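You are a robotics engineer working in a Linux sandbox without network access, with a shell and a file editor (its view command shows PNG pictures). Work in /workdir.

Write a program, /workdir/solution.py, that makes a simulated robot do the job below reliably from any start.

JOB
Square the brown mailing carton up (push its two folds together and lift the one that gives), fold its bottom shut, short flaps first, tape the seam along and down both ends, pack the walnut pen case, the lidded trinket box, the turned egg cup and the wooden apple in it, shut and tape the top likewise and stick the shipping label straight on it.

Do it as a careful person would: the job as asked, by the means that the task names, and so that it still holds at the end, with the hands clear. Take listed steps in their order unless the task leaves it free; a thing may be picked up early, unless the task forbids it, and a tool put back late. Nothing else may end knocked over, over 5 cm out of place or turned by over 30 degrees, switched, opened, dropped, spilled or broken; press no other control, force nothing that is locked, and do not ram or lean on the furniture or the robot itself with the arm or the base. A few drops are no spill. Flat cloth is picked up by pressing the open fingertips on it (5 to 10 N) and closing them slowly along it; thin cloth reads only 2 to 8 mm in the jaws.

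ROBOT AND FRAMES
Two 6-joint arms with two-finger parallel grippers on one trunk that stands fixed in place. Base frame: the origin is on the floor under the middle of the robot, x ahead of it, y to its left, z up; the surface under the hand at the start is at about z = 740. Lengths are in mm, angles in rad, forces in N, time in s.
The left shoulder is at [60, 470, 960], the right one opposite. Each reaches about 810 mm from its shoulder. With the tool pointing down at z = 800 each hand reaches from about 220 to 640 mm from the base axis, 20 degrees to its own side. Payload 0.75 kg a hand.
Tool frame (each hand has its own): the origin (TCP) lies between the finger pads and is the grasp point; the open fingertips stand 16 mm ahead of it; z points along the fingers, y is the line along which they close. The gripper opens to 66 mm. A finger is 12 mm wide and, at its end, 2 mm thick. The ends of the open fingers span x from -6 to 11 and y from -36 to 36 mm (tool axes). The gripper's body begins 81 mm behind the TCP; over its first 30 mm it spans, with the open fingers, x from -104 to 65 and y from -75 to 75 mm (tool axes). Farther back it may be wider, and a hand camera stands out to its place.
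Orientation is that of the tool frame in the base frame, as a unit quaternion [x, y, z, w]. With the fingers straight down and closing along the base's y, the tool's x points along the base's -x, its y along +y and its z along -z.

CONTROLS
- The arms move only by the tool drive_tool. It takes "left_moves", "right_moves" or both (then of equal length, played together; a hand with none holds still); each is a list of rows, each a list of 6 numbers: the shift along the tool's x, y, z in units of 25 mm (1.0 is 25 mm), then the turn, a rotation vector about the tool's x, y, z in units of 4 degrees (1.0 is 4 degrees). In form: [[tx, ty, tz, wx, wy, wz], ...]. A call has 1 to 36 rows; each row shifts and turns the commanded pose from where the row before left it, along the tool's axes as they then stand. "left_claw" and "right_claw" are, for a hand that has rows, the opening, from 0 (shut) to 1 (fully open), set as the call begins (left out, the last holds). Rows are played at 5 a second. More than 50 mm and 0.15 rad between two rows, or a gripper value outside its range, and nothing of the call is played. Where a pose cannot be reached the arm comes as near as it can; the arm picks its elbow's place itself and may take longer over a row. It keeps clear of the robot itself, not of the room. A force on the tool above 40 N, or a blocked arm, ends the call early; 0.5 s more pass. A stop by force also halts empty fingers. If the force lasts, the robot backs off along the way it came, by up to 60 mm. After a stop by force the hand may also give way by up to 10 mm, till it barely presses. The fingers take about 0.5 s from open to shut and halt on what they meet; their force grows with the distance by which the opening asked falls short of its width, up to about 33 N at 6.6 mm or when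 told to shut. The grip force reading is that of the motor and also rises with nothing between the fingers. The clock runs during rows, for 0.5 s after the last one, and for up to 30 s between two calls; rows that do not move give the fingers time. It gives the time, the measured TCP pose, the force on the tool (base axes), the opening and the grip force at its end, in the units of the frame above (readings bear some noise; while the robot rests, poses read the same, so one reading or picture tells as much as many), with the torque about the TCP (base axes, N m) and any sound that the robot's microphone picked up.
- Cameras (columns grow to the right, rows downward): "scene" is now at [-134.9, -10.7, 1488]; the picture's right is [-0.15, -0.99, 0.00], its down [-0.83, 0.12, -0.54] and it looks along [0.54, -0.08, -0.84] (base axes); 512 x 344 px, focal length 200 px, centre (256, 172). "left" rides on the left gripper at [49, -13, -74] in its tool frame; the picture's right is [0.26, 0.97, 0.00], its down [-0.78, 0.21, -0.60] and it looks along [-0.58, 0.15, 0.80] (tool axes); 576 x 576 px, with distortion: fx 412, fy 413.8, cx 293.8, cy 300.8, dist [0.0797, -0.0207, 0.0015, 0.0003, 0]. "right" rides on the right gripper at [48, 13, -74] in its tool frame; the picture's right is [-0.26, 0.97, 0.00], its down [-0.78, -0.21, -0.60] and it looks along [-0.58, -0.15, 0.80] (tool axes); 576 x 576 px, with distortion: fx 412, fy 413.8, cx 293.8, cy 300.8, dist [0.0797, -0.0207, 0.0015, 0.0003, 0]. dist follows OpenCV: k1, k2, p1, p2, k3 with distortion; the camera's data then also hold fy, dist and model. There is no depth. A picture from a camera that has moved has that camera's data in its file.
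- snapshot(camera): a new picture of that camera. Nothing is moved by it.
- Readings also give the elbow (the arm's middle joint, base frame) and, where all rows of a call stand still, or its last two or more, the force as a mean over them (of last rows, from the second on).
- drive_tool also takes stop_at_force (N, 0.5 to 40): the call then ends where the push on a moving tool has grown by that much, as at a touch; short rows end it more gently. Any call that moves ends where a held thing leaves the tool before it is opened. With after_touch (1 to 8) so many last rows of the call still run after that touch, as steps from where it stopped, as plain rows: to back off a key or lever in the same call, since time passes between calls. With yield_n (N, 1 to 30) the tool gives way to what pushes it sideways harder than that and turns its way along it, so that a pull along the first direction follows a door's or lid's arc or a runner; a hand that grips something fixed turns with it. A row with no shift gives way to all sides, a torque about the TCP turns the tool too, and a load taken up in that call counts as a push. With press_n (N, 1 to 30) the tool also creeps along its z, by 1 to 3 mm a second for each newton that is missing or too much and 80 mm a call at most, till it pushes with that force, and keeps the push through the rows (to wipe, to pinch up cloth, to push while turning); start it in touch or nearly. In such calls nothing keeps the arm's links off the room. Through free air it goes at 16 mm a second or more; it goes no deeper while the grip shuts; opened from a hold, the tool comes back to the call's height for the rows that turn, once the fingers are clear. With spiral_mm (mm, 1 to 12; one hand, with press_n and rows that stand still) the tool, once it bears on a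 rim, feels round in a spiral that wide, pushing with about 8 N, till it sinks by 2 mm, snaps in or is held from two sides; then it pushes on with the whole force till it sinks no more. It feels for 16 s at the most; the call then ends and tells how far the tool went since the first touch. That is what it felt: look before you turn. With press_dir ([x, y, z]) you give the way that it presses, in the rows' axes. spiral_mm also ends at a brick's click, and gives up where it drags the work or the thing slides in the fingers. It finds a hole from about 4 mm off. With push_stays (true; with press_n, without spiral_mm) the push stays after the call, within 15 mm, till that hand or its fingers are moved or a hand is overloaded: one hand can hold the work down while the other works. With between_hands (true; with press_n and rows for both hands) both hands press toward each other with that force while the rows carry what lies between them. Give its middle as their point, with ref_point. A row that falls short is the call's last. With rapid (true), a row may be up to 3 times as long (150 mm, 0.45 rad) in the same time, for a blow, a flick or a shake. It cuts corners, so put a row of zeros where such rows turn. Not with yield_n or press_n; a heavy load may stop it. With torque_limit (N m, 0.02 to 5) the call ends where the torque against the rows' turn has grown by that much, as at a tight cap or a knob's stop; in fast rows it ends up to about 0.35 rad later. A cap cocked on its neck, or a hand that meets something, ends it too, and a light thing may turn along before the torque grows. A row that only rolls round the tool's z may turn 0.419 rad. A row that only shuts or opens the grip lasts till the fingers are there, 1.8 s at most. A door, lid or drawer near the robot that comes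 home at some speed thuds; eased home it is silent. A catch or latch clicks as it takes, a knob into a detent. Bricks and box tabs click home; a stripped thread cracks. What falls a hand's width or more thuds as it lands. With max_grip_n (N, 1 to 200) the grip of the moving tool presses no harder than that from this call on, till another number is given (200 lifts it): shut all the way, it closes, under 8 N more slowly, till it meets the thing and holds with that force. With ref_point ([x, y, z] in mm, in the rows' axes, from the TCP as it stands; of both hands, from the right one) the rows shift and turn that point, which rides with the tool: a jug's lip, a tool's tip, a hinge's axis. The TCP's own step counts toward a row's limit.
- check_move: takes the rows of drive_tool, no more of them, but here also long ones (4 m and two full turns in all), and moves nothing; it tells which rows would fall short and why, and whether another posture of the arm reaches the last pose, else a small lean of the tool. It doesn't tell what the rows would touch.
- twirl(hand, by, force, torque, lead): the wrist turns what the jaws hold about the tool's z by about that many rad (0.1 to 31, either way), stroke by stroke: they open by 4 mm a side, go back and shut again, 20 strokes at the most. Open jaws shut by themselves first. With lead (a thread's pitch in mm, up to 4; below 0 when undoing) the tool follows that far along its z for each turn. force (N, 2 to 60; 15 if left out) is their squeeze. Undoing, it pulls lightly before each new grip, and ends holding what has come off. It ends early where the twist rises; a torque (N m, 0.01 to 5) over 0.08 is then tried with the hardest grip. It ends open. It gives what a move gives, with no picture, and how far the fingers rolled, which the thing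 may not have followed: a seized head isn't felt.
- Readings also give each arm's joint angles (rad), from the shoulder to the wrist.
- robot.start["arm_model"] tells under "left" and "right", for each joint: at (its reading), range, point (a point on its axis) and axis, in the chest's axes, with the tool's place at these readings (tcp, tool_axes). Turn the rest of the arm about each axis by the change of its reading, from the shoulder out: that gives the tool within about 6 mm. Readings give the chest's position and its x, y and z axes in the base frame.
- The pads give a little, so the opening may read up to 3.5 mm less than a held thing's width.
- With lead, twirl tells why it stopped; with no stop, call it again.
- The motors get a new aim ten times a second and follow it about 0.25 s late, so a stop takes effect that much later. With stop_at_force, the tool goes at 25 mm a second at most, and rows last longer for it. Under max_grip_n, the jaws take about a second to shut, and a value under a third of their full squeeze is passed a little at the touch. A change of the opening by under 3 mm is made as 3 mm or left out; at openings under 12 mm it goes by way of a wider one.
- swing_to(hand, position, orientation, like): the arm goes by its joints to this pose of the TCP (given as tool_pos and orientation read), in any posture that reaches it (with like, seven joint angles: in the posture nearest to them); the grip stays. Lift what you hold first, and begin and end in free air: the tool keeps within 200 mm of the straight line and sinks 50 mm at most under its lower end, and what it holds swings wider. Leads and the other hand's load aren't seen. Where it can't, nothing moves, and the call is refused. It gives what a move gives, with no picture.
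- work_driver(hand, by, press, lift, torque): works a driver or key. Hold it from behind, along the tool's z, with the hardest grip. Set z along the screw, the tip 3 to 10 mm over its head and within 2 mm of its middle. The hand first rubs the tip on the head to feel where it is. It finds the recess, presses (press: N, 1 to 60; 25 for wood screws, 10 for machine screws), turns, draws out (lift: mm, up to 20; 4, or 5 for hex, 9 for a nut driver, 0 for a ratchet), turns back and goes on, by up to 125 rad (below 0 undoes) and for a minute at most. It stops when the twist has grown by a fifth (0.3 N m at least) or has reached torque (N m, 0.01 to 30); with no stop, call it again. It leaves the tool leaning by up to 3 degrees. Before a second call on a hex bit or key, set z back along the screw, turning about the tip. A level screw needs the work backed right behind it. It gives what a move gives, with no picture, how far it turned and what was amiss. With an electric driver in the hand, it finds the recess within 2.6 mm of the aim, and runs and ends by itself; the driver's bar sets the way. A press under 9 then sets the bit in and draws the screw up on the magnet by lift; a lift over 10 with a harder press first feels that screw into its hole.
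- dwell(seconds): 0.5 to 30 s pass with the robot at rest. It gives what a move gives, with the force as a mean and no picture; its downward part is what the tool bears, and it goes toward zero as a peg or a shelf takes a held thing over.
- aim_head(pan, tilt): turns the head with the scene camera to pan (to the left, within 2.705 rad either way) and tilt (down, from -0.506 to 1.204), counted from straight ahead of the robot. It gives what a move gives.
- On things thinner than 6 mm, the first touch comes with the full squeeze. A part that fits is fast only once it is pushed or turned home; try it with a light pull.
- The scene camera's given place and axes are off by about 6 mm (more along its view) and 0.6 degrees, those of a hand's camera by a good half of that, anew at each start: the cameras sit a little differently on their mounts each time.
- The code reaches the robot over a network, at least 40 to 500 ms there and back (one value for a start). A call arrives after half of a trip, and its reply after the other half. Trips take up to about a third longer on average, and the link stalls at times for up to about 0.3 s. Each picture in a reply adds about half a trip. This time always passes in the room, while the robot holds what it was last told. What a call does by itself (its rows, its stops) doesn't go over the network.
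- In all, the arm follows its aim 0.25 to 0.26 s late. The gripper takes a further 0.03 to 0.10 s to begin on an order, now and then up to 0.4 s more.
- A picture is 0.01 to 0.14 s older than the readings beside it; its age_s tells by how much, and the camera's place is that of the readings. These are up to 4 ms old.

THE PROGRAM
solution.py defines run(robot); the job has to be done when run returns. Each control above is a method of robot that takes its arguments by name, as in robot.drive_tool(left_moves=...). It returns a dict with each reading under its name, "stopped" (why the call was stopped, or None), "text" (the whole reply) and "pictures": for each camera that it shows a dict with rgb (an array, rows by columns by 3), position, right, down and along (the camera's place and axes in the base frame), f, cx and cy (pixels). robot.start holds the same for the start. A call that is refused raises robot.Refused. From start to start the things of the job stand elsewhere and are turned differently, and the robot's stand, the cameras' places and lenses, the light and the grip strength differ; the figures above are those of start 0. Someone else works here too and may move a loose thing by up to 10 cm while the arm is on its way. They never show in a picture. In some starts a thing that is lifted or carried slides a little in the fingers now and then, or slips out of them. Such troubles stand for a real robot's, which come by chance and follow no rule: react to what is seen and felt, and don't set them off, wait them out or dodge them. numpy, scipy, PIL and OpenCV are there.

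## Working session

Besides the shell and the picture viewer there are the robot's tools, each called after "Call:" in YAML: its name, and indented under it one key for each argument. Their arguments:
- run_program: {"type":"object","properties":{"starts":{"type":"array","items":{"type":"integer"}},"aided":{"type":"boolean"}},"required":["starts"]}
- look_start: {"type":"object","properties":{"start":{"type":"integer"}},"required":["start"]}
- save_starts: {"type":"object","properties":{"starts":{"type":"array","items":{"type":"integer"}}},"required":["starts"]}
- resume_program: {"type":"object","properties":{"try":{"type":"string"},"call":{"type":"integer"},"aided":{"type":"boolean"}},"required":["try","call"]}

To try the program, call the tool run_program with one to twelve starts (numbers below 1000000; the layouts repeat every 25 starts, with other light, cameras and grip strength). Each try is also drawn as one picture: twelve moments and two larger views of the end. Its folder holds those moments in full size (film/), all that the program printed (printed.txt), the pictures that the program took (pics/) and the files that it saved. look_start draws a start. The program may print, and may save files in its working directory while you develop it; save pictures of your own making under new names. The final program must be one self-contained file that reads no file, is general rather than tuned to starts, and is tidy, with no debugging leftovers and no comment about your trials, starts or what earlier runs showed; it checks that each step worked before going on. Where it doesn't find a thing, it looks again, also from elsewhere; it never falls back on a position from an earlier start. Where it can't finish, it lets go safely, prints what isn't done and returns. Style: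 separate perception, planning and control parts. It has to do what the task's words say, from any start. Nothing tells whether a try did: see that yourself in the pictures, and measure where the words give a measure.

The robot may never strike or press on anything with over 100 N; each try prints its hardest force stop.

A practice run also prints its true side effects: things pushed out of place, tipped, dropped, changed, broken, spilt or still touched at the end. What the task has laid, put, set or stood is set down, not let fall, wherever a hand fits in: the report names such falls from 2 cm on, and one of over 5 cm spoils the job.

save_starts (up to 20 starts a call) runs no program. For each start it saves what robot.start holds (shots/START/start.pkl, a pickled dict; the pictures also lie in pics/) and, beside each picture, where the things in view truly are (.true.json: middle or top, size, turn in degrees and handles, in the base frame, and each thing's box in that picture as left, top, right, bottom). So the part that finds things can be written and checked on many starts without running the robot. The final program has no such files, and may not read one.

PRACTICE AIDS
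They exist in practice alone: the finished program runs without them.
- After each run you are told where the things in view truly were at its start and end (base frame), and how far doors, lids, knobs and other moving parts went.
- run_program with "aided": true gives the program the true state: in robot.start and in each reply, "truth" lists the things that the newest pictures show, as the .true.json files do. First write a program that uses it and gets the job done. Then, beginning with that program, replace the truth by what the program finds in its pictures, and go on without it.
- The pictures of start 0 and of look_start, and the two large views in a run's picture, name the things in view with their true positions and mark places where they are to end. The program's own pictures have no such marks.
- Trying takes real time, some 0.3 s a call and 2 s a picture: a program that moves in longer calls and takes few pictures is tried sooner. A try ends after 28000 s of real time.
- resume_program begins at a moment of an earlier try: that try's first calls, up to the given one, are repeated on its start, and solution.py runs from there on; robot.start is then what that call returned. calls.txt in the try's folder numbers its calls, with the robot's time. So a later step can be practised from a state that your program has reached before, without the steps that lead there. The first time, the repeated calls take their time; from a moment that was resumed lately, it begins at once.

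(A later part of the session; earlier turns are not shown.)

```bash
cd /workdir; cat src/62* src/66* src/70*
```

```text
# ======================================================================================
# The job: handling the loose things
# ======================================================================================


def grip_on(cell, hand, name, pose):
    """Shuts a hand on a thing that stands at pose, and checks by the fingers' gap that it has it."""
    cell.body.claw(0, hand)
    if not -7 < hand.gap - THINGS[name].width < 4:
        raise Failed(f"the fingers missed the {name}")
    hand.held = (name, hand.aim.inverse() @ pose)
    del cell.things[name]


def let_go(cell, hand, gap, pose):
    """Opens a hand, which leaves the thing that it held at pose."""
    name = hand.held[0]
    if hand.gap < THINGS[name].width - 12:
        raise Failed(f"the {name} has slipped out")
    cell.body.claw(gap, hand)
    hand.held = hand.load = None
    cell.things[name] = pose


def item_ways(cell, name, goals, tilts, rise=20, without=()):
    carton = cell.carton
    if carton.flaps[0, 0] < -45 * DEG:    # spread flaps give way
        carton = carton.folded(1.2 * SPREAD)
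    return cell.planner([name, *without]).moving(THINGS[name], cell.things[name], goals,
                                                 cell.carton_blocks(carton), tilts, rise)


def move_item(cell, name, goals, tilts, rise=20):
    """Sets an item at the best of goals(), which gives (cost, pose) pairs, and returns its pose
    there. None if no hand can do that."""
    body, ready = cell.body, cell.approach(name, lambda: item_ways(cell, name, goals(), tilts, rise))
    if not ready:
        return None
    hand, (take, put) = ready
    body.move({hand: take[1].backed(45)})
    body.settle(hand)
    body.move({hand: take[1]}, 50)
    body.settle(hand)
    grip_on(cell, hand, name, take.detail)
    body.move({hand: take[2]}, 80)
    cell.begin(put)
    body.move({hand: put[1]}, 80)
    body.settle(hand)
    body.move({hand: put[2].shifted(0.5 * Z)}, 30)
    let_go(cell, hand, put.gap, put.detail)
    body.move({hand: put[3]}, 80)
    return put.detail


def rake(cell, name):
    """Draws an item that is too far to be gripped nearer."""
    body = cell.body
    hand, (way,) = cell.approach(
        name, lambda: [cell.planner([name]).raking(THINGS[name], cell.things[name], cell.carton_blocks())])
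    body.move({hand: way[1]}, 50)
    body.settle(hand)
    body.trace({hand: way[2]}, 14, (6, 6))
    cell.things[name] = way.detail[-1]
    body.move({hand: way[3]}, 60, pushes={hand: 0 * Z})


def take_gun(cell):
    """Lifts the tape gun with the right hand, and returns the pose in which it lay."""
    body, hand = cell.body, cell.right
    cell.sight("tape gun", cell.eyes.view())
    _, (way,) = cell.approach("tape gun", lambda: [cell.planner(["tape gun"]).taking_gun(cell.things["tape gun"])])
    pose = cell.things["tape gun"]
    body.move({hand: way[1].backed(35)})
    body.settle(hand)
    body.move({hand: way[1]}, 40)
    body.settle(hand)
    grip_on(cell, hand, "tape gun", way.detail)
    hand.load = (5.0, hand.held[1]([25, 0, 29]))
    body.move({hand: way[2:]}, 60)
    return pose


def lay_gun(cell, pose):
    body, hand = cell.body, cell.right
    way = cell.planner().taking_gun(pose)
    cell.go(hand, hand.arm.joints(way[-1], way.start))
    body.settle(hand)
    body.move({hand: [way[3], way[2]]}, 50)
    hand.load = (2.0, hand.load[1])
    body.move({hand: way[1]}, 40)
    hand.load = None
    body.press({hand: 0 * Z}, 2)
    let_go(cell, hand, way.gap, way.detail)
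    body.move({hand: way[0]})


def gun_room(cell):
    """The room that it takes to lift the gun where it lies."""
    way = cell.planner(["tape gun", *ITEMS]).taking_gun(cell.things["tape gun"])
    return swept_room([way], [part.placed(pose) for pose in way[1:] for part in GUN_IN_HAND])


def spots_for(cell, name, keep_free=None, count=30):
    """Free places for a thing."""
    rooms = [Room(blocks_of(cell.things, [name]) + cell.carton_blocks() + cell.fixtures), keep_free,
             name in ITEMS and gun_room(cell)]
    return free_spots(name, cell.things[name], cell.table, list(filter(None, rooms)), count)


def put_aside(cell, name, keep_free):
    """Moves a thing out of the room that is to be kept free. False if that can't be done now."""
    if name in ITEMS:
        return bool(move_item(cell, name, lambda: spots_for(cell, name, keep_free), ALL_GRIPS))
    for _, spot in spots_for(cell, name, keep_free):
        try:
            cell.planner([name]).taking_gun(spot)
        except Failed:
            continue
        take_gun(cell)
        lay_gun(cell, spot)
        return True
    return False


def clear(cell, keep_free, names):
    """Puts the named things aside, and with them the items that hem them in."""
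    names = list(names)
    hemming = [name for name in ITEMS if name in cell.things and name not in names
               and any(cell.things[name].apart(cell.things[other])[0] < 120 for other in names)]
    while names:
        moved = next((name for name in names + hemming if put_aside(cell, name, keep_free)), None)
        if moved is None:
            raise Failed(f"there is no way to put the {names[0]} aside")
        (names if moved in names else hemming).remove(moved)


def pack(cell, name):
    """Puts an item in its place in the carton. If need be it is first brought to a handier place,
    and other items are cleared out of its way."""
    thing, shoulder = THINGS[name], cell.right.arm.shoulder

    def slot():
        return [(0, cell.carton.pose @ Pose(np.add(SLOTS[name], FLOOR * Z)))]

    def handier():
        now = cell.things[name].p
        return [(cost, spot) for cost, spot in spots_for(cell, name, count=400) if np.linalg.norm(spot.p - now) > 30
                and np.linalg.norm(spot.p - shoulder) < max(np.linalg.norm(now - shoulder) - 25, 560)]

    for _ in range(6):
        cell.park()
        cell.track()
        cell.seek([each for each in ITEMS if each not in cell.packed])
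        pose = move_item(cell, name, slot, UPRIGHT_GRIPS, 100)
        if pose:
            cell.packed[name] = cell.carton.pose.inverse() @ cell.things.pop(name)
            return
        if move_item(cell, name, handier, ALL_GRIPS):
            continue
        ways, passed = item_ways(cell, name, handier(), ALL_GRIPS, without=ITEMS), [cell.things[name]]
        if not ways and thing.symmetry:
            ways = [cell.planner(ITEMS).raking(thing, cell.things[name], cell.carton_blocks())]
            passed = ways[0].detail
        if not ways:
            break
        keep_free = swept_room(ways[:1], [part for each in passed for part in thing.blocks_at(each)])
        others = [each for each in ITEMS if each in cell.things and each != name
                  and intrudes(keep_free, each, cell.things[each])]
        if others:
            clear(cell, keep_free, others)
        elif thing.symmetry:
            rake(cell, name)
    raise Failed(f"the {name} can't be brought to the carton")


# ======================================================================================
# The job: tape and label
# ======================================================================================


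def run_tape(cell):
    """With the gun in the right hand and the left on the flaps: tapes up the far wall, along the
    seam and down the near wall, and cuts the tape there."""
    body, left, right = cell.body, cell.left, cell.right
    cell.begin(cell.planner().taping(cell.carton))
    carton = cell.track()
    way = cell.planner().taping(carton)
    ahead, across = -carton.pose.R[:, 0], carton.pose.R[:, 1]
    out, top, rise = END + ROLLER_RADIUS, LID + ROLLER_RADIUS, way.detail
    right.point = GUN_GRIP.inverse()(ROLLER)

    def roller():
        return carton.pose.inverse()(right.pose(right.point))

    def roll(stages, press=None):
        for stage in stages:
            right.lean_in(12, 12, press)
            body.move({right: roller_pose(carton, *stage)}, 60, rows=2)

    roll([(out + 10, -4, 110), (out + 6, -4, 120), (out + 4, -4, 120)])
    roll([(out, z, 120) for z in (-4, -4, 10, 25, 38, 48)], 3.5 * ahead)
    sideways = right.push @ across * across
    for k in range(10):
        body.move({right: roller_pose(carton, 114, 56 + 2 * k, 115)}, 40, rows=2,
                  pushes={right: (3.5 + 0.4 * k) * ahead + sideways + 2 * Z})
        if roller()[0] < 98:
            break
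    else:
        raise Failed("the roller doesn't get over the edge")
    body.move({right: roller_pose(carton, roller()[0], top, 105)}, rows=2, pushes={right: sideways - 4 * Z})
    roll([(85, top, 95), (85, top, 90)], -8 * Z)
    body.press({right: sideways - 8 * Z}, 2)

    body.move({left: left.aim.shifted(30 * Z)}, 40, pushes={left: 0 * Z})
    aside = cell.planner().holding_aside(carton)
    cell.begin(aside)
    body.move({left: aside[1]}, 40)
    body.press({left: -18 * Z}, 4)

    roll([(85, top, 70)] + [(x, top, 50) for x in (85, 65, 35, 0, -35, -65, -90)] + [(-100, top, 40)], -5 * Z)
    right.push[2] = 0
    roll([(-112, 59, rise + 12), (-out - 1, 53, rise + 5)])
    for _ in range(5):
        if roller()[0] > 4 - out:
            roll([(-out - 3, 52, rise + 5)])
    roll([(-out - 1, 40, rise)])
    roll([(-out, z, rise) for z in (32, 20, 6, -4)], -3.5 * ahead)
    roll([(-out, -4, angle) for angle in (38, 46, 55, 62)], -3.5 * ahead)
    body.move({right: way[-1]}, 30, pushes={right: 0 * Z})
    right.point = np.zeros(3)
    body.move({right: way[-1].shifted(60 * Z)}, 50)
    body.press({left: 0 * Z}, 2)
    body.move({left: left.aim.backed(90)})


def check_tape(cell):
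    """Looks at the seam and at both ends."""
    cell.park()
    carton = cell.track()
    for end, hand in ((-1, cell.left), (1, cell.right)):
        outward, across = end * carton.pose.R[:, 0], carton.pose.R[:, 1]
        directions = [outward + up * Z + side * across for up in (1.0, 1.5) for side in (0, -0.4, 0.4)]
        cell.begin(cell.planner().viewing([hand.arm], carton.pose([end * (END - 15), 0, LID]), 280, directions,
                                          cell.carton_blocks()))
        view = cell.eyes.view(hand)
        cell.park(hand)
        for points in ([[end * x, 0, LID] for x in range(5, 100, 10)], [[end * END, 0, z] for z in range(24, 46, 4)]):
            share = taped_share(view, carton, points)
            if share is not None and share < 0.5:
                raise Failed("the tape isn't on all of the seam")


def stick_label(cell):
    """Takes the label off its feeder, lays it along the seam and presses it on."""
    body = cell.body
    cell.park()
    cell.track()
    cell.seek(["label"])
    hand, (take, lay, press) = cell.approach(
        "label", lambda: cell.planner(["label"]).labelling(cell.things["label"], cell.carton))
    body.settle(hand)
    body.move({hand: take[1]}, 40)
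    body.settle(hand)
    body.claw(0, hand)
    body.move({hand: take[2]}, 20)
    body.move({hand: take[3]}, 40)
    cell.go(hand, lay.start)
    body.settle(hand)
    body.move({hand: lay[1:-1]}, 20)
    body.settle(hand)

    presser, goal = cell.begin(press), lay.detail
    for x in (38, 10, -15, -40):
        spot = press[1].shifted(goal.R @ [x - 38, 0, 0])
        body.move({presser: spot.shifted(24 * Z)}, 60)
        body.move({presser: spot}, 30)
        body.press({presser: -5 * Z})
        if x == 38:
            body.claw(lay.gap, hand)
            body.move({hand: hand.aim.shifted(goal.R @ [-25, 0, 2])}, 15)
            body.move({hand: hand.aim.backed(70)})
            cell.park(hand)
        body.move({presser: spot.shifted(24 * Z)}, 30, pushes={presser: 0 * Z})
    body.move({presser: presser.aim.backed(80)})
    cell.park()


# ======================================================================================
# The job: its steps
# ======================================================================================


class Job:
    def __init__(self, robot):
        self.cell = Cell(robot)

    def steps(self):
        cell = self.cell
        return [("look round", self.look_round),
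                ("make room", self.make_room),
                ("square the carton up", lambda: square_up(cell)),
                ("stand it bottom up", lambda: stand_up(cell)),
                ("fold the bottom shut", lambda: fold_flaps(cell)),
                ("tape the bottom", self.tape),
                ("tip the carton over", lambda: tip_over(cell)),
                ("stand it upright", lambda: stand_up(cell)),
                ("spread the flaps", lambda: spread_flaps(cell)),
                *[(f"pack the {name}", lambda name=name: pack(cell, name)) for name in ITEMS],
                ("raise the flaps", lambda: raise_flaps(cell)),
                ("fold the top shut", lambda: fold_flaps(cell)),
                ("tape the top", lambda: self.tape(cell.gun_home)),
                ("stick the label on", lambda: stick_label(cell))]

    def look_round(self):
        cell = self.cell
        cell.calibrate()
        cell.seek(THINGS)
        cell.fixtures, cell.gun_home = [PLATFORM, backdrop(cell.things)], cell.things["tape gun"]

    def make_room(self):
        """Puts aside what stands in the way, and slides the carton to where both hands reach it."""
        cell = self.cell
        for _ in range(4):
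            cell.park()
            start = cell.track().place
            cell.seek(THINGS)
            place, ways, blocks, loose = plan_workplace(cell.left.arm, cell.right.arm, cell.fixtures, cell.things, start)
            loose += [name for name in ITEMS if name not in loose and intrudes(gun_room(cell), name, cell.things[name])]
            if place is start and not loose:
                return
            clear(cell, swept_room(ways, blocks), loose)
            if place is not start:
                slide(cell, place)
        raise Failed("the table doesn't come clear")

    def tape(self, home=None):
        cell = self.cell
        hold_shut(cell)
        pose = take_gun(cell)
        run_tape(cell)
        cell.park(cell.left)
        lay_gun(cell, home or pose)
        check_tape(cell)

    def recover(self):
        pass

    def do(self, what, step):
        """Tries a step up to three times. False if it can't be done."""
        for _ in range(3):
            try:
                step()
                return True
            except (Failed, self.cell.body.robot.Refused) as trouble:
                print(f"Trouble with the step '{what}': {trouble}.")
                self.recover()
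        return False


def run(robot):
    job = Job(robot)
    steps = job.steps()
    for index, (what, step) in enumerate(steps):
        if not job.do(what, step):
            print("Not done: " + ", ".join(what for what, _ in steps[index:]) + ".")
            return
    print("The carton is packed, taped and labelled.")
```

```bash
cd /workdir; cat src/64* src/44*
```

```text
# ======================================================================================
# The job: working on the carton
# ======================================================================================


def slide(cell, goal):
    """Slides the flat carton to goal with two fingertips on it."""
    body = cell.body
    way = cell.planner().sliding(cell.carton.place, goal)
    hand = cell.alone(way)
    body.move({hand: way[1]}, 40)
    body.press({hand: -6 * Z})
    body.trace({hand: way[2]}, 14, (9, 9), extra=2, press=-6 * Z)
    body.press({hand: -2 * Z})
    body.move({hand: way[2].backed(60)}, 60, pushes={hand: 0 * Z})
    cell.carton = lying_carton(goal, FLAT_LEAN)


def open_out(cell, force):
    """Pushes the flat carton's folds together with force and lifts the right one till the short
    walls stand at 78 degrees. Returns with both hands on it, or False if it doesn't give."""
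    body, left, right = cell.body, cell.left, cell.right
    for look in (True, False):
        stop, lift = cell.planner().squaring(cell.carton.place)
        cell.begin(stop)
        cell.begin(lift)
        if look:
            cell.track(left, right)
    place = cell.carton.place
    along = place.R[:, 0]

    def raise_fold(leans, push, speed):
        diagonal = unit(place.R @ [LONG + SHORT * np.cos(leans[-1] * DEG), 0, SHORT * np.sin(leans[-1] * DEG)])
        body.move({left: [stop[1]] * len(leans), right: [fold_pose(place, lean) for lean in leans]}, speed, rows=4,
                  pushes={left: max(push - 3, 0.8 * push) * along - 8 * Z, right: -push * diagonal})

    body.move({left: stop_pose(place, 8, 15), right: lift[1].shifted(14 * Z)})
    body.move({left: stop_pose(place, 8, 2), right: lift[1].shifted(2 * Z)}, 40)
    body.move({left: stop[1], right: fold_pose(place, 2).shifted(3 * along)}, 20)
    body.settle(right, within=0.6)
    body.press({left: -8 * Z}, 4)
    for leans, push in (([2], 6), ([2], 13), ([7], 13)):
        raise_fold(leans, push, 20)
    before = right.pose.p
    for leans, push in (([7], force), ([10, 14], 16), ([18, 22, 26, 30], 8)):
        raise_fold(leans, push, 15)
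    if not 8 < (before - right.pose.p) @ along < 45:
        raise_fold([22, 14, 7, 2], 8, 30)
        body.press({left: 0 * Z, right: 0 * Z}, 5)
        body.move({left: [stop_pose(place, 8, 2), stop[0]], right: [lift[1], lift[0]]}, 60)
        return False
    raise_fold([35, 40, 45, 50], 5, 40)
    raise_fold([57, 64, 71, 78], 3, 40)
    return True


def overfold(cell, place, first, last):
    """With the right fingers on the carton's upper fold, at lean first, folds it on to last and
    lets it spring back (angles in degrees)."""
    body, left, right = cell.body, cell.left, cell.right

    def inward(lean, force):
        return {right: -force * place.R @ [np.cos(lean * DEG), 0, np.sin(lean * DEG)]}

    def arc(start, end, count):
        return [fold_pose(place, lean, np.interp(lean, [107, 142], [55, 62])) for lean in np.linspace(start, end, count)]

    body.move({right: fold_pose(place, first + 3, 55)}, 20, rows=4, pushes=inward(first, 16))
    if left.push.any():
        body.press({left: 0 * Z})
        body.move({left: [left.aim.shifted(10 * Z - 6 * place.R[:, 0]), left.aim.backed(170)]})
    body.move({right: arc(first + 3, 92, 4)}, 40, pushes=inward(84, 12))
    body.move({right: arc(95, 106, 4)}, 40, pushes=inward(88, 4))
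    body.move({right: arc(107, last, 7)}, 40, pushes={right: 0 * Z})
    body.wait(8)
    body.move({right: arc(last, 100, 6) + [fold_pose(place, lean, over).shifted(up * Z) for lean, over, up
                                           in ((90, 45, 4), (75, 35, 12), (70, 35, 70))]}, 40)
    cell.carton = lying_carton(place @ Pose([-20, 0, 0]), SQUARE)
    cell.park()
    cell.track(slack=30)


def square_up(cell):
    """Opens the flat carton out and folds it so far over that it springs back to square."""
    body, right, fold_to = cell.body, cell.right, 142
    if cell.track().lean < 10 * DEG:
        if not any(open_out(cell, force) for force in (24, 28, 32)):
            raise Failed("the carton's folds don't give")
        place = cell.carton.place
        body.move({right: [fold_pose(place, 76, over) for over in (-10, 10, 30, 50)]}, 100,
                  pushes={right: -4 * place.R @ [np.cos(55 * DEG), 0, np.sin(55 * DEG)]})
        overfold(cell, place, 76, fold_to)
    for _ in range(3):
        lean, place = cell.carton.lean / DEG, cell.carton.place
        if lean > 85:
            break
        fold_to = min(fold_to + 91 - lean, 158)
        cell.go(right, right.arm.joints(fold_pose(place, lean - 8, 45).shifted(40 * Z)), FULL_GAP)
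        body.move({right: [fold_pose(place, lean - 8, 45).shifted(8 * Z), fold_pose(place, lean, 55)]}, 40)
        overfold(cell, place, lean, fold_to)
    if abs(cell.carton.lean - SQUARE) > 10 * DEG:
        raise Failed("the carton doesn't stay square")


def stand_up(cell):
    """Stands the lying carton at the place of work, its near end up."""
    body, hand = cell.body, cell.right
    cell.park()
    way = cell.planner().standing_up(cell.track())
    cell.begin(way)
    body.move({hand: way[1:3]}, 80)
    body.settle(hand)
    body.claw(0, hand)
    if not 0.5 < hand.gap < 9:
        raise Failed("the fingers missed the carton's wall")
    body.move({hand: way[3]}, 60)
    body.move({hand: way[4:-3]})
    body.move({hand: way[-3].shifted(2 * Z)}, 40)
    body.settle(hand)
    body.claw(44, hand)
    cell.carton = way.detail
    body.move({hand: way[-2:]}, 80)
    cell.park()
    cell.track()


def tip_over(cell):
    """Lays the standing carton on its side, its open end toward the robot."""
    body = cell.body
    cell.park()
    ways = {cell.begin(way): way for way in cell.planner().tipping(cell.track())}

    def squeeze(index):
        return {hand: -7 * way.detail[index] for hand, way in ways.items()}

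    body.move({hand: way[1].shifted(5 * way.detail[0]) for hand, way in ways.items()}, 60)
    body.settle(*ways)
    body.move({hand: way[1] for hand, way in ways.items()}, 20, rows=8, pushes=squeeze(0))
    body.move({hand: way[2] for hand, way in ways.items()}, 50)
    body.move({hand: way[3:-2] for hand, way in ways.items()}, 70, pushes=squeeze(-1))
    body.move({hand: way[-2] for hand, way in ways.items()}, 30)
    body.move({hand: way[-2].shifted(3 * way.detail[-1]) for hand, way in ways.items()}, 20, rows=6,
              pushes=dict.fromkeys(ways, 0 * Z))
    cell.carton = cell.carton.placed(TIPPED).over().resting()
    body.move({hand: way[-1] for hand, way in ways.items()}, 60)
    cell.park()
    cell.track()


def spread_flaps(cell):
    """Bends both long flaps out, so that the gripper fits into the carton."""
    body = cell.body
    ways = {cell.begin(way): way for way in cell.planner().spreading(cell.track())}
    body.move({hand: way[1] for hand, way in ways.items()}, 60)
    body.trace({hand: way[2:] for hand, way in ways.items()}, most=(6, 10))
    body.move({hand: [way[7], way[5], way[5].shifted(50 * Z)] for hand, way in ways.items()}, 60,
              pushes=dict.fromkeys(ways, 0 * Z))
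    cell.carton = cell.carton.folded(SPREAD)
    cell.park()
    if cell.track(flaps=[0, 2]).flaps[0, ::2].max() > -45 * DEG:
        raise Failed("the flaps don't stay spread")


def raise_flaps(cell):
    """Brings the spread flaps upright again."""
    body = cell.body
    cell.park()
    ways = {cell.begin(way): way for way in cell.planner().raising(cell.track(flaps=[0, 2]))}
    body.move({hand: way[1] for hand, way in ways.items()}, 60)
    body.settle(*ways)
    body.claw(0, *ways)
    if not all(0.5 < hand.gap < 9 for hand in ways):
        raise Failed("the fingers missed a flap")
    body.trace({hand: way[2:] for hand, way in ways.items()}, most=(6, 8))
    body.move({hand: way[-3] for hand, way in ways.items()}, 60, pushes=dict.fromkeys(ways, 0 * Z))
    body.claw(30, *ways)
    body.move({hand: hand.aim.backed(60) for hand in ways})
    cell.carton = cell.carton.folded(np.array([-9, 0, -9, 0]))
    cell.park()
    if cell.track(flaps=[0, 2]).flaps[0, ::2].min() < -28 * DEG:
        raise Failed("the flaps don't stay up")


def fold_flaps(cell):
    """Folds the short flaps in, and the long ones so far over them that they keep them down."""
    body, left, right = cell.body, cell.left, cell.right
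    cell.park()
    carton = cell.track(flaps=[0, 2])
    shut, spread = cell.planner().folding_short(carton)
    cell.begin(spread)
    cell.begin(shut)
    body.trace({left: shut.poses, right: spread.poses})
    body.trace({right: [tip_at(carton.pose([0, -22, z]), spread[-1].R) for z in (47, 34)]}, 5)
    body.move({left: [left.aim.backed(25), left.aim.backed(100)]}, pushes={left: 0 * Z})
    cell.carton.flaps[0, 1::2] = 98 * DEG

    pinch = cell.planner().pinching_long(cell.track())
    cell.begin(pinch)
    body.move({left: pinch[1]}, 60)
    body.settle(left)
    body.claw(0, left)
    if not 0.5 < left.gap < 9:
        raise Failed("the fingers missed the long flap")
    body.trace({left: pinch[2:-2]}, most=(6, 8))
    body.move({right: right.aim.shifted(110 * Z)}, pushes={right: 0 * Z})
    cell.carton.flaps[0, 1:] = np.array([88, 62, 88]) * DEG

    push = cell.planner().pushing_long(cell.track())
    cell.begin(push)
    body.trace({right: push[1:], left: [left.aim] * len(push[1:])}, 8, (12, 9))
    body.move({left: pinch[-2]}, 60, pushes={left: 0 * Z})
    body.claw(16, left)
    body.move({left: pinch[-1]}, 60)
    body.move({right: push[-2:3:-1] + [push[4].backed(110)]}, pushes={right: 0 * Z})
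    cell.carton = cell.carton.folded(np.array([50, 88, 38, 88]))
    cell.park(right)

    press = cell.planner().pressing_long(cell.track())
    cell.begin(press)
    body.trace({left: press[1:]}, 9, (8, 10))
    body.move({left: press[-2:1:-1] + [press[2].backed(50)]}, pushes={left: 0 * Z})
    cell.carton = cell.carton.folded(np.array([50, 88, 48, 88]))


def hold_shut(cell):
    """Presses both long flaps down with the left hand, and leaves it there."""
    body, hand = cell.body, cell.left
    way = cell.planner().holding_shut(cell.track())
    cell.begin(way)
    body.move({hand: way[1]}, 50)
    body.trace({hand: way[2:]}, 7, (6, 16), extra=2, gaps={hand: [66, 50, 38, 34]})
    if (hand.pose.p - way[-1].p)[2] > 7:
        raise Failed("the flaps don't go down")
    cell.carton = Carton(cell.carton.pose, SQUARE, cell.carton.flaps).folded(90)


# ======================================================================================
# Planning: where the tool stands against the things (angles in degrees)
# ======================================================================================

WORK = Pose([366, -75, TABLE], rz(-48 * DEG))                    # where both hands reach the carton
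TIPPED = Pose([390, -130, TABLE], rz(-68 * DEG) @ rx(-SQUARE))   # where it lies while it is turned over
PARKED = {"left": np.array([0.11, -0.22, 1.5, 0.62, 1.78, -1.48]),       # out of the way, watching the carton
          "right": np.array([-0.4, -0.26, 1.53, 0.57, 2.0, -1.85])}
SIGNS = (1, -1)
SPREAD = np.array([-68, 0, -68, 0])                              # the flaps while the carton is packed
UPRIGHT_GRIPS, ALL_GRIPS = (0, 8, 14, 20, 28), (0, 10, 20, 30, 40, 50)    # tilts of the tool

# The places in the carton, from its floor's middle. The gripper only fits in near the middle,
# so the last two items stand on the pen case.
SLOTS = {"pen case": (0, -9, 0), "trinket box": (0, 43, 0), "egg cup": (36, -9, 26), "apple": (-34, -9, 26)}


def tip_at(point, R, x=3.8, y=0.0, z=FINGERTIP):
    """The tool pose with orientation R whose spot (x, y, z) lies at point."""
    return Pose(point - R @ [x, y, z], R)


def edge_at(point, R, depth, sign=-1):
    """As tip_at, for the fingers' edge that faces sign * x, depth behind the tips."""
    return tip_at(point, R, 3.8 + sign * (4.6 + 0.36 * depth), z=FINGERTIP - depth)


def stop_pose(place, out, height):
    """The shut fingers on the table, as a stop for the flat carton's left fold."""
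    return tip_at(place([-LONG / 2 - 1 - out, -36, height]), place.R @ ry(-30 * DEG) @ axes(-Z, -Y), y=-2)


def fold_pose(place, lean, over=None):
    """The open fingers' edges on the right fold, leaning over it by over."""
    over = np.interp(lean, [10, 60, 78], [10, -5, -10]) if over is None else over
    fold = [LONG / 2 + 1 + SHORT * np.cos(lean * DEG), -10, 4.3 + SHORT * np.sin(lean * DEG)]
    return edge_at(place(fold), place.R @ ry((20 - over) * DEG) @ axes(-Z, X), np.interp(lean, [2, 60], [7, 12]))


def tips_on_flap(carton, k, angle, spot, R, face=-1, y=0.0):
    """The fingertips on a flap's outer (face -1) or inner face, at spot (along, from the crease)."""
    flap = carton.flap(k, 0, angle * DEG)
    normal = face * flap.R[:, 1]
    room = CARD / 2 + 4.6 * abs(normal @ R[:, 0]) + (0 if y else 2 * abs(normal @ R[:, 1]))
    return tip_at(flap([spot[0], 0, spot[1]]) + room * normal, R, y=y)


def flap_stroke(carton, k, along, stages, toward, y=0.0):
    """Poses that fold a flap in by its outer face, from stages (angle, distance from the crease,
    lean of the tool). toward is the way of the tool's x in the crease's frame."""
    return [tips_on_flap(carton, k, angle, (along, distance),
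                         carton.hinge(k).R @ rx(lean * DEG) @ axes(-Z, toward), y=y)
            for angle, distance, lean in stages]


def flap_pinch(carton, k, angle, spot, side, sign):
    """The tips on both faces of a flap, coming from its free edge (side 0) or its +x end (90)."""
    z = ry(side * DEG) @ -Z
    return carton.flap(k, 0, angle * DEG) @ tip_at([spot[0], 0, spot[1]], axes(z, sign * np.cross(Y, z)))


def carry_path(carton, goal, lifts):
    """The carton's poses on its way to goal, its lowest corner lifts above the table meanwhile."""
    corners = carton.placed(Pose()).boxes().reshape(-1, 3)
    between = [carton.pose.toward(goal.pose, share) for share in np.linspace(0, 1, len(lifts))]
    return ([carton.pose] + [pose.shifted(Z * (TABLE + lift - pose(corners)[:, 2].min()))
                             for pose, lift in zip(between, lifts)] + [goal.pose])


def drawn_back(pose, stages, axis):
    """The pose drawn back and leant about its fingertips, for each of stages (distance, lean)."""
    return [pose.backed(back).turned(axis * lean * DEG, pose.backed(back)(FINGERTIP * Z)) for back, lean in stages]


GUN_GRIP = tip_at(np.array([-40, -17, 13]), axes(-Z, X))
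GUN_IN_HAND = GUN.blocks_at(GUN_GRIP.inverse())


def gun_lift(pose, pull):
    """The tool's poses that lift the lying gun: its handle first, so that it doesn't twist, while
    its nose slides nearer by pull."""
    raised = [(pose @ GUN_GRIP).turned(pose.R[:, 1] * 30 * DEG * share, pose([150, 0, 0]))
              .shifted(-pull * share * pose.R[:, 0]) for share in (0, 0.5, 1)]
    return raised + [raised[-1].shifted(45 * Z)]


def roller_pose(carton, x, z, rise):
    """The tool's pose that holds the gun's roller at (x, 0, z) of the carton, the handle rise
    above the carton's -x."""
    R = carton.pose.R @ ry(rise * DEG) @ axes(-Y, X)
    return Pose(carton.pose([x, 0, z]) - R @ ROLLER, R) @ GUN_GRIP


def label_pinch(pose, side, sign):
    """The tips on the end of the label that hangs over its feeder, coming from that side of it."""
    R = ry(28 * DEG) @ rz(side * DEG) @ axes(X, sign * Y)
    return pose @ tip_at(np.array([-30 - abs(side) / 15, 0, FEEDER_TOP]), R)


def label_descent(pose, side, sign):
    """The tool's poses that bring the label's far end down first, then the rest, to pose."""
    length, R = 80 + abs(side) / 15, ry(25 * DEG) @ rz(side * DEG) @ axes(X, sign * Y)
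    return [pose @ tip_at(np.array([50 - length * np.cos(a), 0, 2 + length * np.sin(a)]), R)
            for a in np.linspace(40, 3 + abs(side) / 6, 5) * DEG]


def alike(pose, symmetry):
    """The poses in which a thing stands just as in this one."""
    return [pose @ Pose(R=rz(a)) for a in np.arange(0, 2 * np.pi - 1e-6, symmetry or 15 * DEG)]


def grips(thing, tilts):
    """(cost, the tool's pose in the thing's frame) for the ways to hold an item, cheapest first."""
    options = [(0.12 * tilt + 0.12 * abs(along) + (sign < 0) * 0.1,
                tip_at(np.array([along, 0, thing.hold]), ry(sign * tilt * DEG) @ axes(-Z, X),
                       z=FINGERTIP - thing.depth))
               for tilt in tilts for sign in SIGNS[:1 + (tilt > 0)]
               for along in ((0, 25, -25) if thing.symmetry else (0,))]
    return sorted(options, key=lambda option: option[0])
```

```bash
cd /workdir; cat src/46*
```

```text
# ======================================================================================
# Planning: the hands' ways for each part of the job
# ======================================================================================


class Planner:
    """Chooses ways for the two arms among the given blocks. Raises Failed where there is none."""

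    def __init__(self, left, right, blocks):
        self.left, self.right, self.blocks = left, right, list(blocks)

    def way(self, what, arms, options, gap, parts=(), carried=(), enough=25.0):
        """The best of options (cost, poses, detail) for one of the arms, clear of parts too."""
        room, options = Room(self.blocks + list(parts)), list(options)
        ways = [best_way(arm, options, gap, room, carried, enough) for arm in arms]
        if not any(ways):
            raise Failed(f"there is no room or reach to {what}")
        return max(filter(None, ways), key=lambda way: min(way.room, enough) - way.cost)

    def viewing(self, arms, target, distance, directions, parts):
        """A pose from which a hand's camera sees target, in one of the directions from it."""
        ways = []
        for arm in arms:
            options = [(k, [looking(arm, target + distance * unit(direction), target, up, 22 * DEG)], None)
                       for k, direction in enumerate(directions) for up in (Z, X, -X, Y, -Y)
                       if abs(unit(direction) @ up) < 0.95]
            ways.append(best_way(arm, options, FULL_GAP, Room(self.blocks + parts), enough=40))
        if not any(ways):
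            raise Failed("there is no place to look from")
        return max(filter(None, ways), key=lambda way: min(way.room, 40) - way.cost)

    # ---- the carton

    def sliding(self, start, goal):
        """The open fingertips on the flat carton, from start to goal."""
        spots = [tip_at(np.array([SHORT / 2, 0, 10]), axes(-Z, sign * Y)) for sign in SIGNS]
        options = [(0, [(start @ spot).backed(60), start @ spot, goal @ spot], None) for spot in spots]
        return self.way("slide the carton", [self.right, self.left], options, FULL_GAP)

    def squaring(self, place):
        """The ways of the hand that stops the left fold and of the one that lifts the right."""
        stop = [stop_pose(place, 8, 70), stop_pose(place, 2, 2), stop_pose(place, 2, 2).backed(170)]
        first = fold_pose(place, 2).shifted(8 * place.R[:, 0])
        lift = ([first.shifted(70 * Z), first] + [fold_pose(place, lean) for lean in (25, 50, 78)]
                + [fold_pose(place, lean, 58) for lean in (78, 110, 145)])
        return (self.way("stop the left fold", [self.left], [(0, stop, None)], 0),
                self.way("lift the right fold", [self.right], [(0, lift, None)], FULL_GAP))

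    def standing_up(self, carton):
        """A pinch of the lying carton's upper wall that stands it at the place of work."""
        goal = carton.placed(WORK).resting()
        path, options = carry_path(carton, goal, [45, 45, 45, 42, 38, 32, 26, 20, 16]), []
        for sign in SIGNS:
            grip = carton.placed(Pose()).hinge(2) @ Pose([0, 0, -3], axes(-Z, sign * X))
            poses = (drawn_back(carton.pose @ grip, ((105, 30), (50, 18)), -carton.pose.R[:, 0])
                     + [pose @ grip for pose in path]
                     + drawn_back(goal.pose @ grip, ((50, 10), (105, 25)), goal.pose.R[:, 0]))
            options.append((0, poses, goal))
        return self.way("stand the carton up", [self.right], options, 56)

    def tipping(self, carton):
        """The two hands' ways that clasp the carton's ends and lay it on its side. Their detail is
        the outward direction of the wall at each pose."""
        path, ways = carry_path(carton, carton.placed(TIPPED).resting(), [22] * 9), []
        for arm, end in ((self.left, -1), (self.right, 1)):
            options = []
            for roll, first, last in itertools.product(range(0, 360, 30), *[(0, -14, 14)] * 2):
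                tilts = np.interp(np.arange(len(path)), [1, len(path) - 2], [first, last]) * DEG
                toward = rx(roll * DEG) @ Y
                poses = [pose @ tip_at(np.array([end * END, -24, 26]),
                                       axes(np.sin(tilt) * toward - end * np.cos(tilt) * X, toward),
                                       x=3.8 + 4.6 * np.clip(tilt / 0.1, -1, 1))
                         for pose, tilt in zip(path, tilts)]
                options.append((0.1 * abs(first - last), [poses[0].backed(25)] + poses + [poses[-1].backed(25)],
                                [end * pose.R[:, 0] for pose in path]))
            ways.append(self.way("tip the carton over", [arm], options, 36))
        return ways

    def spreading(self, carton):
        """The ways that push both long flaps out from inside."""
        ways = []
        for arm, k, along in ((self.left, 2, 45), (self.right, 0, -45)):
            options = []
            for side in (0, 10, 20):
                R = carton.hinge(k).R @ ry(side * np.sign(along) * DEG) @ rx(20 * DEG) @ axes(-Z, Y)
                poses = [tips_on_flap(carton, k, angle, (along, 55), R, 1) for angle in np.linspace(22, -122, 9)]
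                options.append((0.2 * side, [poses[0].shifted(45 * Z)] + poses, None))
            ways.append(self.way("spread the flaps", [arm], options, 0, carton.blocks(without=[k])))
        return ways

    def raising(self, carton):
        """The pinches that bring the spread long flaps upright again."""
        ways = []
        for arm, k in ((self.left, 2), (self.right, 0)):
            options = []
            for sign, side in itertools.product(SIGNS, (30, 15, 45)):
                poses = [flap_pinch(carton, k, angle, (50, FLAP - 24), side, sign)
                         for angle in np.linspace(carton.flaps[0, k] / DEG, 10, 9)]
                options.append((0.3 * abs(side - 30), [poses[0].backed(50)] + poses, None))
            ways.append(self.way("raise the flaps", [arm], options, 26, carton.blocks(without=[k])))
        return ways

    def folding_short(self, carton):
        """The strokes that fold both short flaps: the left with shut fingers, the right with one
        of its open ones, so that it ends as a wedge between the flaps."""
        angles, parts = (-25, -10, 10, 30, 50, 70, 92), carton.blocks(without=[1, 3])
        shut, spread = [], []
        for sign, most in itertools.product(SIGNS, (80, 70, 60)):
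            stages = zip(angles, (52, 50, 48, 47, 46, 44, 42), np.minimum((80, 80, 75, 58, 46, 42, 42), most))
            shut.append((0.5 * (80 - most), flap_stroke(carton, 3, 22, stages, sign * X), None))
            stages = zip(angles, (58, 58, 58, 59, 60, 62, 63), np.minimum((80, 80, 72, 55, 36, 16, 0), most))
            spread.append((0.5 * (80 - most), flap_stroke(carton, 1, -22, stages, sign * X, sign * 34), None))
        parts = [part for part in parts if part.size[0] > SHORT + 10]
        return (self.way("fold the near short flap", [self.left], shut, 0, parts),
                self.way("fold the far short flap", [self.right], spread, FULL_GAP, parts))

    def pinching_long(self, carton):
        """The left hand's pinch on the end of its long flap, which folds that over the short ones."""
        options = []
        for side, sign in itertools.product((90, 70, 100), SIGNS):
            spot = ry(side * DEG) @ [0, 0, -26] + [LONG / 2 - 2.5, 0, FLAP - 14 * (side / 90) ** 2]
            poses = [flap_pinch(carton, 2, angle, spot[::2], side, sign)
                     for angle in [*np.linspace(carton.flaps[0, 2] / DEG, 62, 9), 40]]
            options.append((0.15 * abs(90 - side), [poses[0].backed(45)] + poses + [poses[-1].backed(45)], None))
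        return self.way("pinch the long flap", [self.left], options, 24)

    def pushing_long(self, carton):
        """The right hand's stroke that folds the other long flap."""
        angles = np.linspace(min(carton.flaps[0, 0] / DEG, 30) - 16, 92, 9)
        stages = list(zip(angles, np.linspace(56, 52, 9), np.clip(85 - angles, 10, 36)))
        return self.way("fold the long flap", [self.right],
                        [(0, flap_stroke(carton, 0, -55, stages, sign * Y), None) for sign in SIGNS], 24)

    def pressing_long(self, carton):
        """The left hand's stroke that presses its half folded long flap home."""
        angles = np.linspace(15, 91, 7)
        stages = list(zip(angles, [54] * 7, np.clip(85 - angles, 5, 45)))
        return self.way("press the long flap", [self.left],
                        [(0, flap_stroke(carton, 2, 60, stages, sign * X), None) for sign in SIGNS], 0)

    def holding_shut(self, carton):
        """The left hand's way down on both long flaps, a finger on each."""
        R = carton.pose.R @ ry(-15 * DEG) @ axes(-Z, -X)
        return self.way("hold the flaps down", [self.left],
                        [(0, [tip_at(carton.pose([-72, 0, LID + z]), R) for z in (68, 39, 27, 14, 0)], None)], FULL_GAP)

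    def holding_aside(self, carton):
        """The left hand's way down on its long flap, out of the gun's path."""
        pose = tip_at(carton.pose([-60, 58, LID]), carton.pose.R @ rx(-35 * DEG) @ axes(-Z, -Y), x=-0.8)
        return self.way("hold the carton", [self.left], [(0, [pose.shifted(25 * Z), pose], None)], 40)

    # ---- tape and label

    def taking_gun(self, pose):
        """The way that lifts the gun. Its detail is the gun's pose once the fingers have shut,
        which turns it a little where the wrist can't roll to suit it."""
        options = []
        for pull, twist in itertools.product((0, 30, 60, 90), (0, 4, -4, 8, -8, 12, -12)):
            held = pose.turned(Z * twist * DEG, pose(GUN_GRIP.p))
            options.append((0.1 * pull + abs(twist), [(held @ GUN_GRIP).backed(110)] + gun_lift(held, pull), held))
        return self.way("take the tape gun", [self.right], options, 50, enough=15)

    def taping(self, carton):
        """The gun's way over the carton. Its detail is the handle's rise on the near wall."""
        out = END + ROLLER_RADIUS
        over = [(out + 15, 0, 100), (out, -4, 120), (out, 50, 120), (85, 64, 90), (85, 64, 70), (85, 64, 50),
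                (-90, 64, 50)]
        options = [(0.3 * rise, [roller_pose(carton, *stage) for stage in
                                 over + [(-out, 45, rise), (-out, -4, rise), (-out, -4, 62), (-out - 50, 10, 62)]], rise)
                   for rise in (20, 28, 36)]
        return self.way("tape the seam", [self.right], options, GUN.width, carried=GUN_IN_HAND)

    def labelling(self, pose, carton):
        """The ways that take the label and bring it down, and that of the hand that presses it.
        Their detail is the label's pose on the carton."""
        plans = []
        for (arm, other), sign, side in itertools.product(((self.left, self.right), (self.right, self.left)),
                                                          SIGNS, (0, 15, -15, 30, -30, 45, -45, 60, -60)):
            pinch = label_pinch(pose, side, sign)
            takes = [(0.2 * (70 - back), [pinch.backed(back), pinch, pinch.shifted(pose.R @ [-8, 0, 20]),
                                          pinch.shifted(100 * Z).backed(back - 20)], None) for back in (70, 40)]
            take = best_way(arm, takes, 30, Room(self.blocks + carton.blocks()), enough=15)
            for heading, flap in itertools.product((0, np.pi), SIGNS) if take else ():
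                goal = carton.pose @ Pose([0, 33 * flap, LID], rz(heading))
                descent = label_descent(goal, side, sign)
                lay = best_way(arm, [(0, [descent[0].shifted(25 * Z)] + descent + [descent[-1].backed(90)], goal)],
                               8, Room(self.blocks))
                presses = [(0, [goal @ tip_at(np.array([x, 0, z]), ry(15 * DEG) @ axes(-Z, turned * X))
                                for x, z in ((38, 30), (38, 0), (-40, 0))], goal) for turned in SIGNS]
                press = best_way(other, presses, 30, Room(self.blocks))
                if lay and press and ball_gap(lay.balls[-2], press.balls[1]) > 5:
                    ways = take, lay, press
                    merit = sum(min(way.room, 15) - way.cost - 4 * (way.start[4] < 0) for way in ways)
                    plans.append((merit - 0.15 * abs(side) + flap, ways))
        if not plans:
            raise Failed("there is no room or reach to move the label")
        return max(plans, key=lambda plan: plan[0])[1]

    # ---- the items

    def takes(self, thing, pose, room, tilts):
        """(the tool's pose on the item, way) for the ways to take it, cheapest first. A way's detail
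        is the item's pose."""
        for (cost, grip), arm in itertools.product(grips(thing, tilts), (self.right, self.left)):
            options = ((cost, [(each @ grip).backed(105), each @ grip, (each @ grip).shifted(45 * Z)], each)
                       for each in alike(pose, thing.symmetry) if arm.may_reach(pose.p))
            take = best_way(arm, options, min(thing.width + 18, FULL_GAP), room, enough=12)
            if take:
                yield grip, take

    def moving(self, thing, pose, goals, parts, tilts, rise=20):
        """The ways that take an item at pose and set it at the best of goals (cost, pose), or None."""
        room, best, top = Room(self.blocks + parts), None, -np.inf
        goals = [(cost, each) for cost, goal in goals for each in alike(goal, thing.symmetry)]
        for grip, take in self.takes(thing, pose, room, tilts) if goals else ():
            if 24 - take.cost - goals[0][0] <= top:
                break
            options = ((cost, [(each @ grip).shifted(35 * Z).backed(rise), (each @ grip).shifted(35 * Z),
                               each @ grip, (each @ grip).backed(rise + 45)], each)
                       for cost, each in goals if take.arm.may_reach(each.p))
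            put = best_way(take.arm, options, thing.width + 8, room, enough=12)
            if put and put.start[4] * take.start[4] > 0:
                score = min(take.room, 12) + min(put.room, 12) - take.cost - put.cost
                if score > top:
                    best, top = (take, put), score
        return best

    def raking(self, thing, pose, parts):
        """The way of open fingers that draw a long item nearer by its far edge. Its detail holds
        the item's poses on the way."""
        room, options = Room(self.blocks + parts), []
        for each, distance in itertools.product(alike(pose, np.pi), (130, 100, 70, 45, 25)):
            pull = -distance * each.R[:, 1]
            track = [each.shifted(pull * share) for share in np.linspace(0, 1, 5)]
            gain = np.linalg.norm(each.p - self.right.shoulder) - np.linalg.norm(track[-1].p - self.right.shoulder)
            if gain > 0.3 * distance and room.clearance(dots(np.concatenate([on(thing.skin) for on in track[1:]]))) > 6:
                for tilt, sign in itertools.product((25, 33, 41, 48), SIGNS):
                    edge = edge_at(each([0, 20, 26]), each.R @ rx(tilt * DEG) @ axes(-Z, sign * Y), 18, -sign)
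                    behind = edge.shifted(12 * each.R[:, 1])
                    options.append((0.3 * tilt - 0.15 * gain + 10, [behind.shifted(60 * Z), behind, edge.shifted(pull),
                                                                   behind.shifted(pull + 60 * Z)], track))
        return self.way("draw the item nearer", [self.right, self.left], options, FULL_GAP, parts)


# ======================================================================================
# Planning: the use of the table
# ======================================================================================


def later_ways(planner):
    """The ways and the carton's blocks for all that is done to it once it stands."""
    open_down = Carton(WORK).resting()
    open_up = open_down.folded(90).over().placed(WORK).resting()
    tipped = open_down.folded(90).placed(TIPPED).resting()
    ways = [*planner.tipping(open_down.folded(90)), planner.standing_up(tipped.over()),
            *planner.spreading(open_up), *planner.raising(open_up.folded(SPREAD)),
            *planner.folding_short(open_up), planner.pinching_long(open_up), planner.taping(open_up)]
    under_flaps = block([-END - 15, -SHORT - 15, 0], [END + 15, SHORT + 15, HEIGHT]).placed(WORK)
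    return ways, open_down.blocks() + tipped.blocks() + [under_flaps]


def early_ways(planner, start, place):
    """The same for sliding the flat carton from start to place, squaring it and standing it up."""
    slid = place @ Pose([-30, 0, 0])
    ways = [*planner.squaring(place), planner.standing_up(lying_carton(slid, SQUARE))]
    cartons = [lying_carton(each, lean * DEG) for each, lean in ((place, 45), (place, 90), (slid, 115), (slid, 145))]
    if place is not start:
        ways.append(planner.sliding(start, place))
        cartons += [lying_carton(start.toward(place, share), FLAT_LEAN) for share in (0.35, 0.7, 1)]
    return ways, [part for carton in cartons for part in carton.blocks()]


def swept_room(ways, blocks):
    """The room that ways and blocks take up as low down as things stand."""
    balls = np.concatenate([each for way in ways for each in way.balls])
    return Room(blocks, balls[balls[:, 2] - balls[:, 3] < TABLE + 90])


def intrudes(room, name, pose, margin=12.0):
    return room.clearance(dots(pose(THINGS[name].skin))) < margin


def plan_workplace(left, right, fixtures, things, start):
    """Where the flat carton, now at start, is best squared up: that place, and the ways and
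    blocks that need room for it."""
    bare = Planner(left, right, fixtures + blocks_of(things, ITEMS))
    stuck = ["label"] + [name for name in ITEMS
                         if not any(bare.takes(THINGS[name], things[name], Room(bare.blocks), ALL_GRIPS))]
    turns = np.unique(np.clip(wrap(-85 * DEG - start.yaw), *np.outer([-1, 1], [0, 10, 20, 30]) * DEG))
    places = sorted([(8 + 0.04 * np.hypot(x - start.p[0], y - start.p[1]) + 0.3 * abs(by) / DEG,
                      on_table(x, y, start.yaw + by))
                     for x in range(370, 441, 12) for y in range(-230, -79, 15) for by in turns],
                    key=lambda each: each[0])
    best, least = None, np.inf
    for fixed, extra in ((stuck + ["tape gun"], 0), (stuck, 30)):
        planner = Planner(left, right, fixtures + blocks_of({name: things[name] for name in fixed}))
        later = None
        for cost, place in [(0, start)] + places:
            if extra + cost >= least:
                break
            try:
                ways, blocks = early_ways(planner, start, place)
                later = later or later_ways(planner)
            except Failed:
                continue
            if not any(intrudes(Room(blocks), name, things[name], 6) for name in fixed):
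                room = swept_room(ways + later[0], blocks + later[1])
                loose = [name for name in things if name not in fixed and intrudes(room, name, things[name])]
                cost += extra + 3 * len(loose) + 2 * max(0, 15 - min(way.room for way in ways))
                if cost < least:
                    best, least = (place, ways + later[0], blocks + later[1], loose), cost
    if best is None:
        raise Failed("there is no place to square the carton up")
    return best


def free_spots(name, pose, table, rooms, count):
    """(cost, pose) for the best places on the table, clear of rooms, where a thing that is now at
    pose could stand. Cheap are those that the right arm, which packs, reaches with ease."""
    thing, shoulder, spots = THINGS[name], Arm("right").shoulder, []
    for x, y in itertools.product(range(240, 660, 20), range(-800, 400, 20)):
        outward = np.array([x, y]) - shoulder[:2]
        cost = np.clip(0.08 * (np.linalg.norm(outward) - 520), 0, 12) + 0.006 * np.hypot(x - pose.p[0], y - pose.p[1])
        yaws = np.arctan2(*outward[::-1]) + np.array([0, 0.5, -0.5, SQUARE]) if name == "pen case" else [pose.yaw]
        spots += [(cost + k, on_table(x, y, yaw)) for k, yaw in enumerate(yaws)]
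    rim = cv2.convexHull(np.float32(thing.skin[:, :2]))[:, 0]
    free = ((cost, spot) for cost, spot in sorted(spots, key=lambda each: each[0])
            if all(cv2.pointPolygonTest(table, tuple(spot([*xy, 0])[:2]), True) > 4 for xy in rim)
            and not any(intrudes(room, name, spot, 22) for room in rooms))
    return list(itertools.islice(free, count))
```

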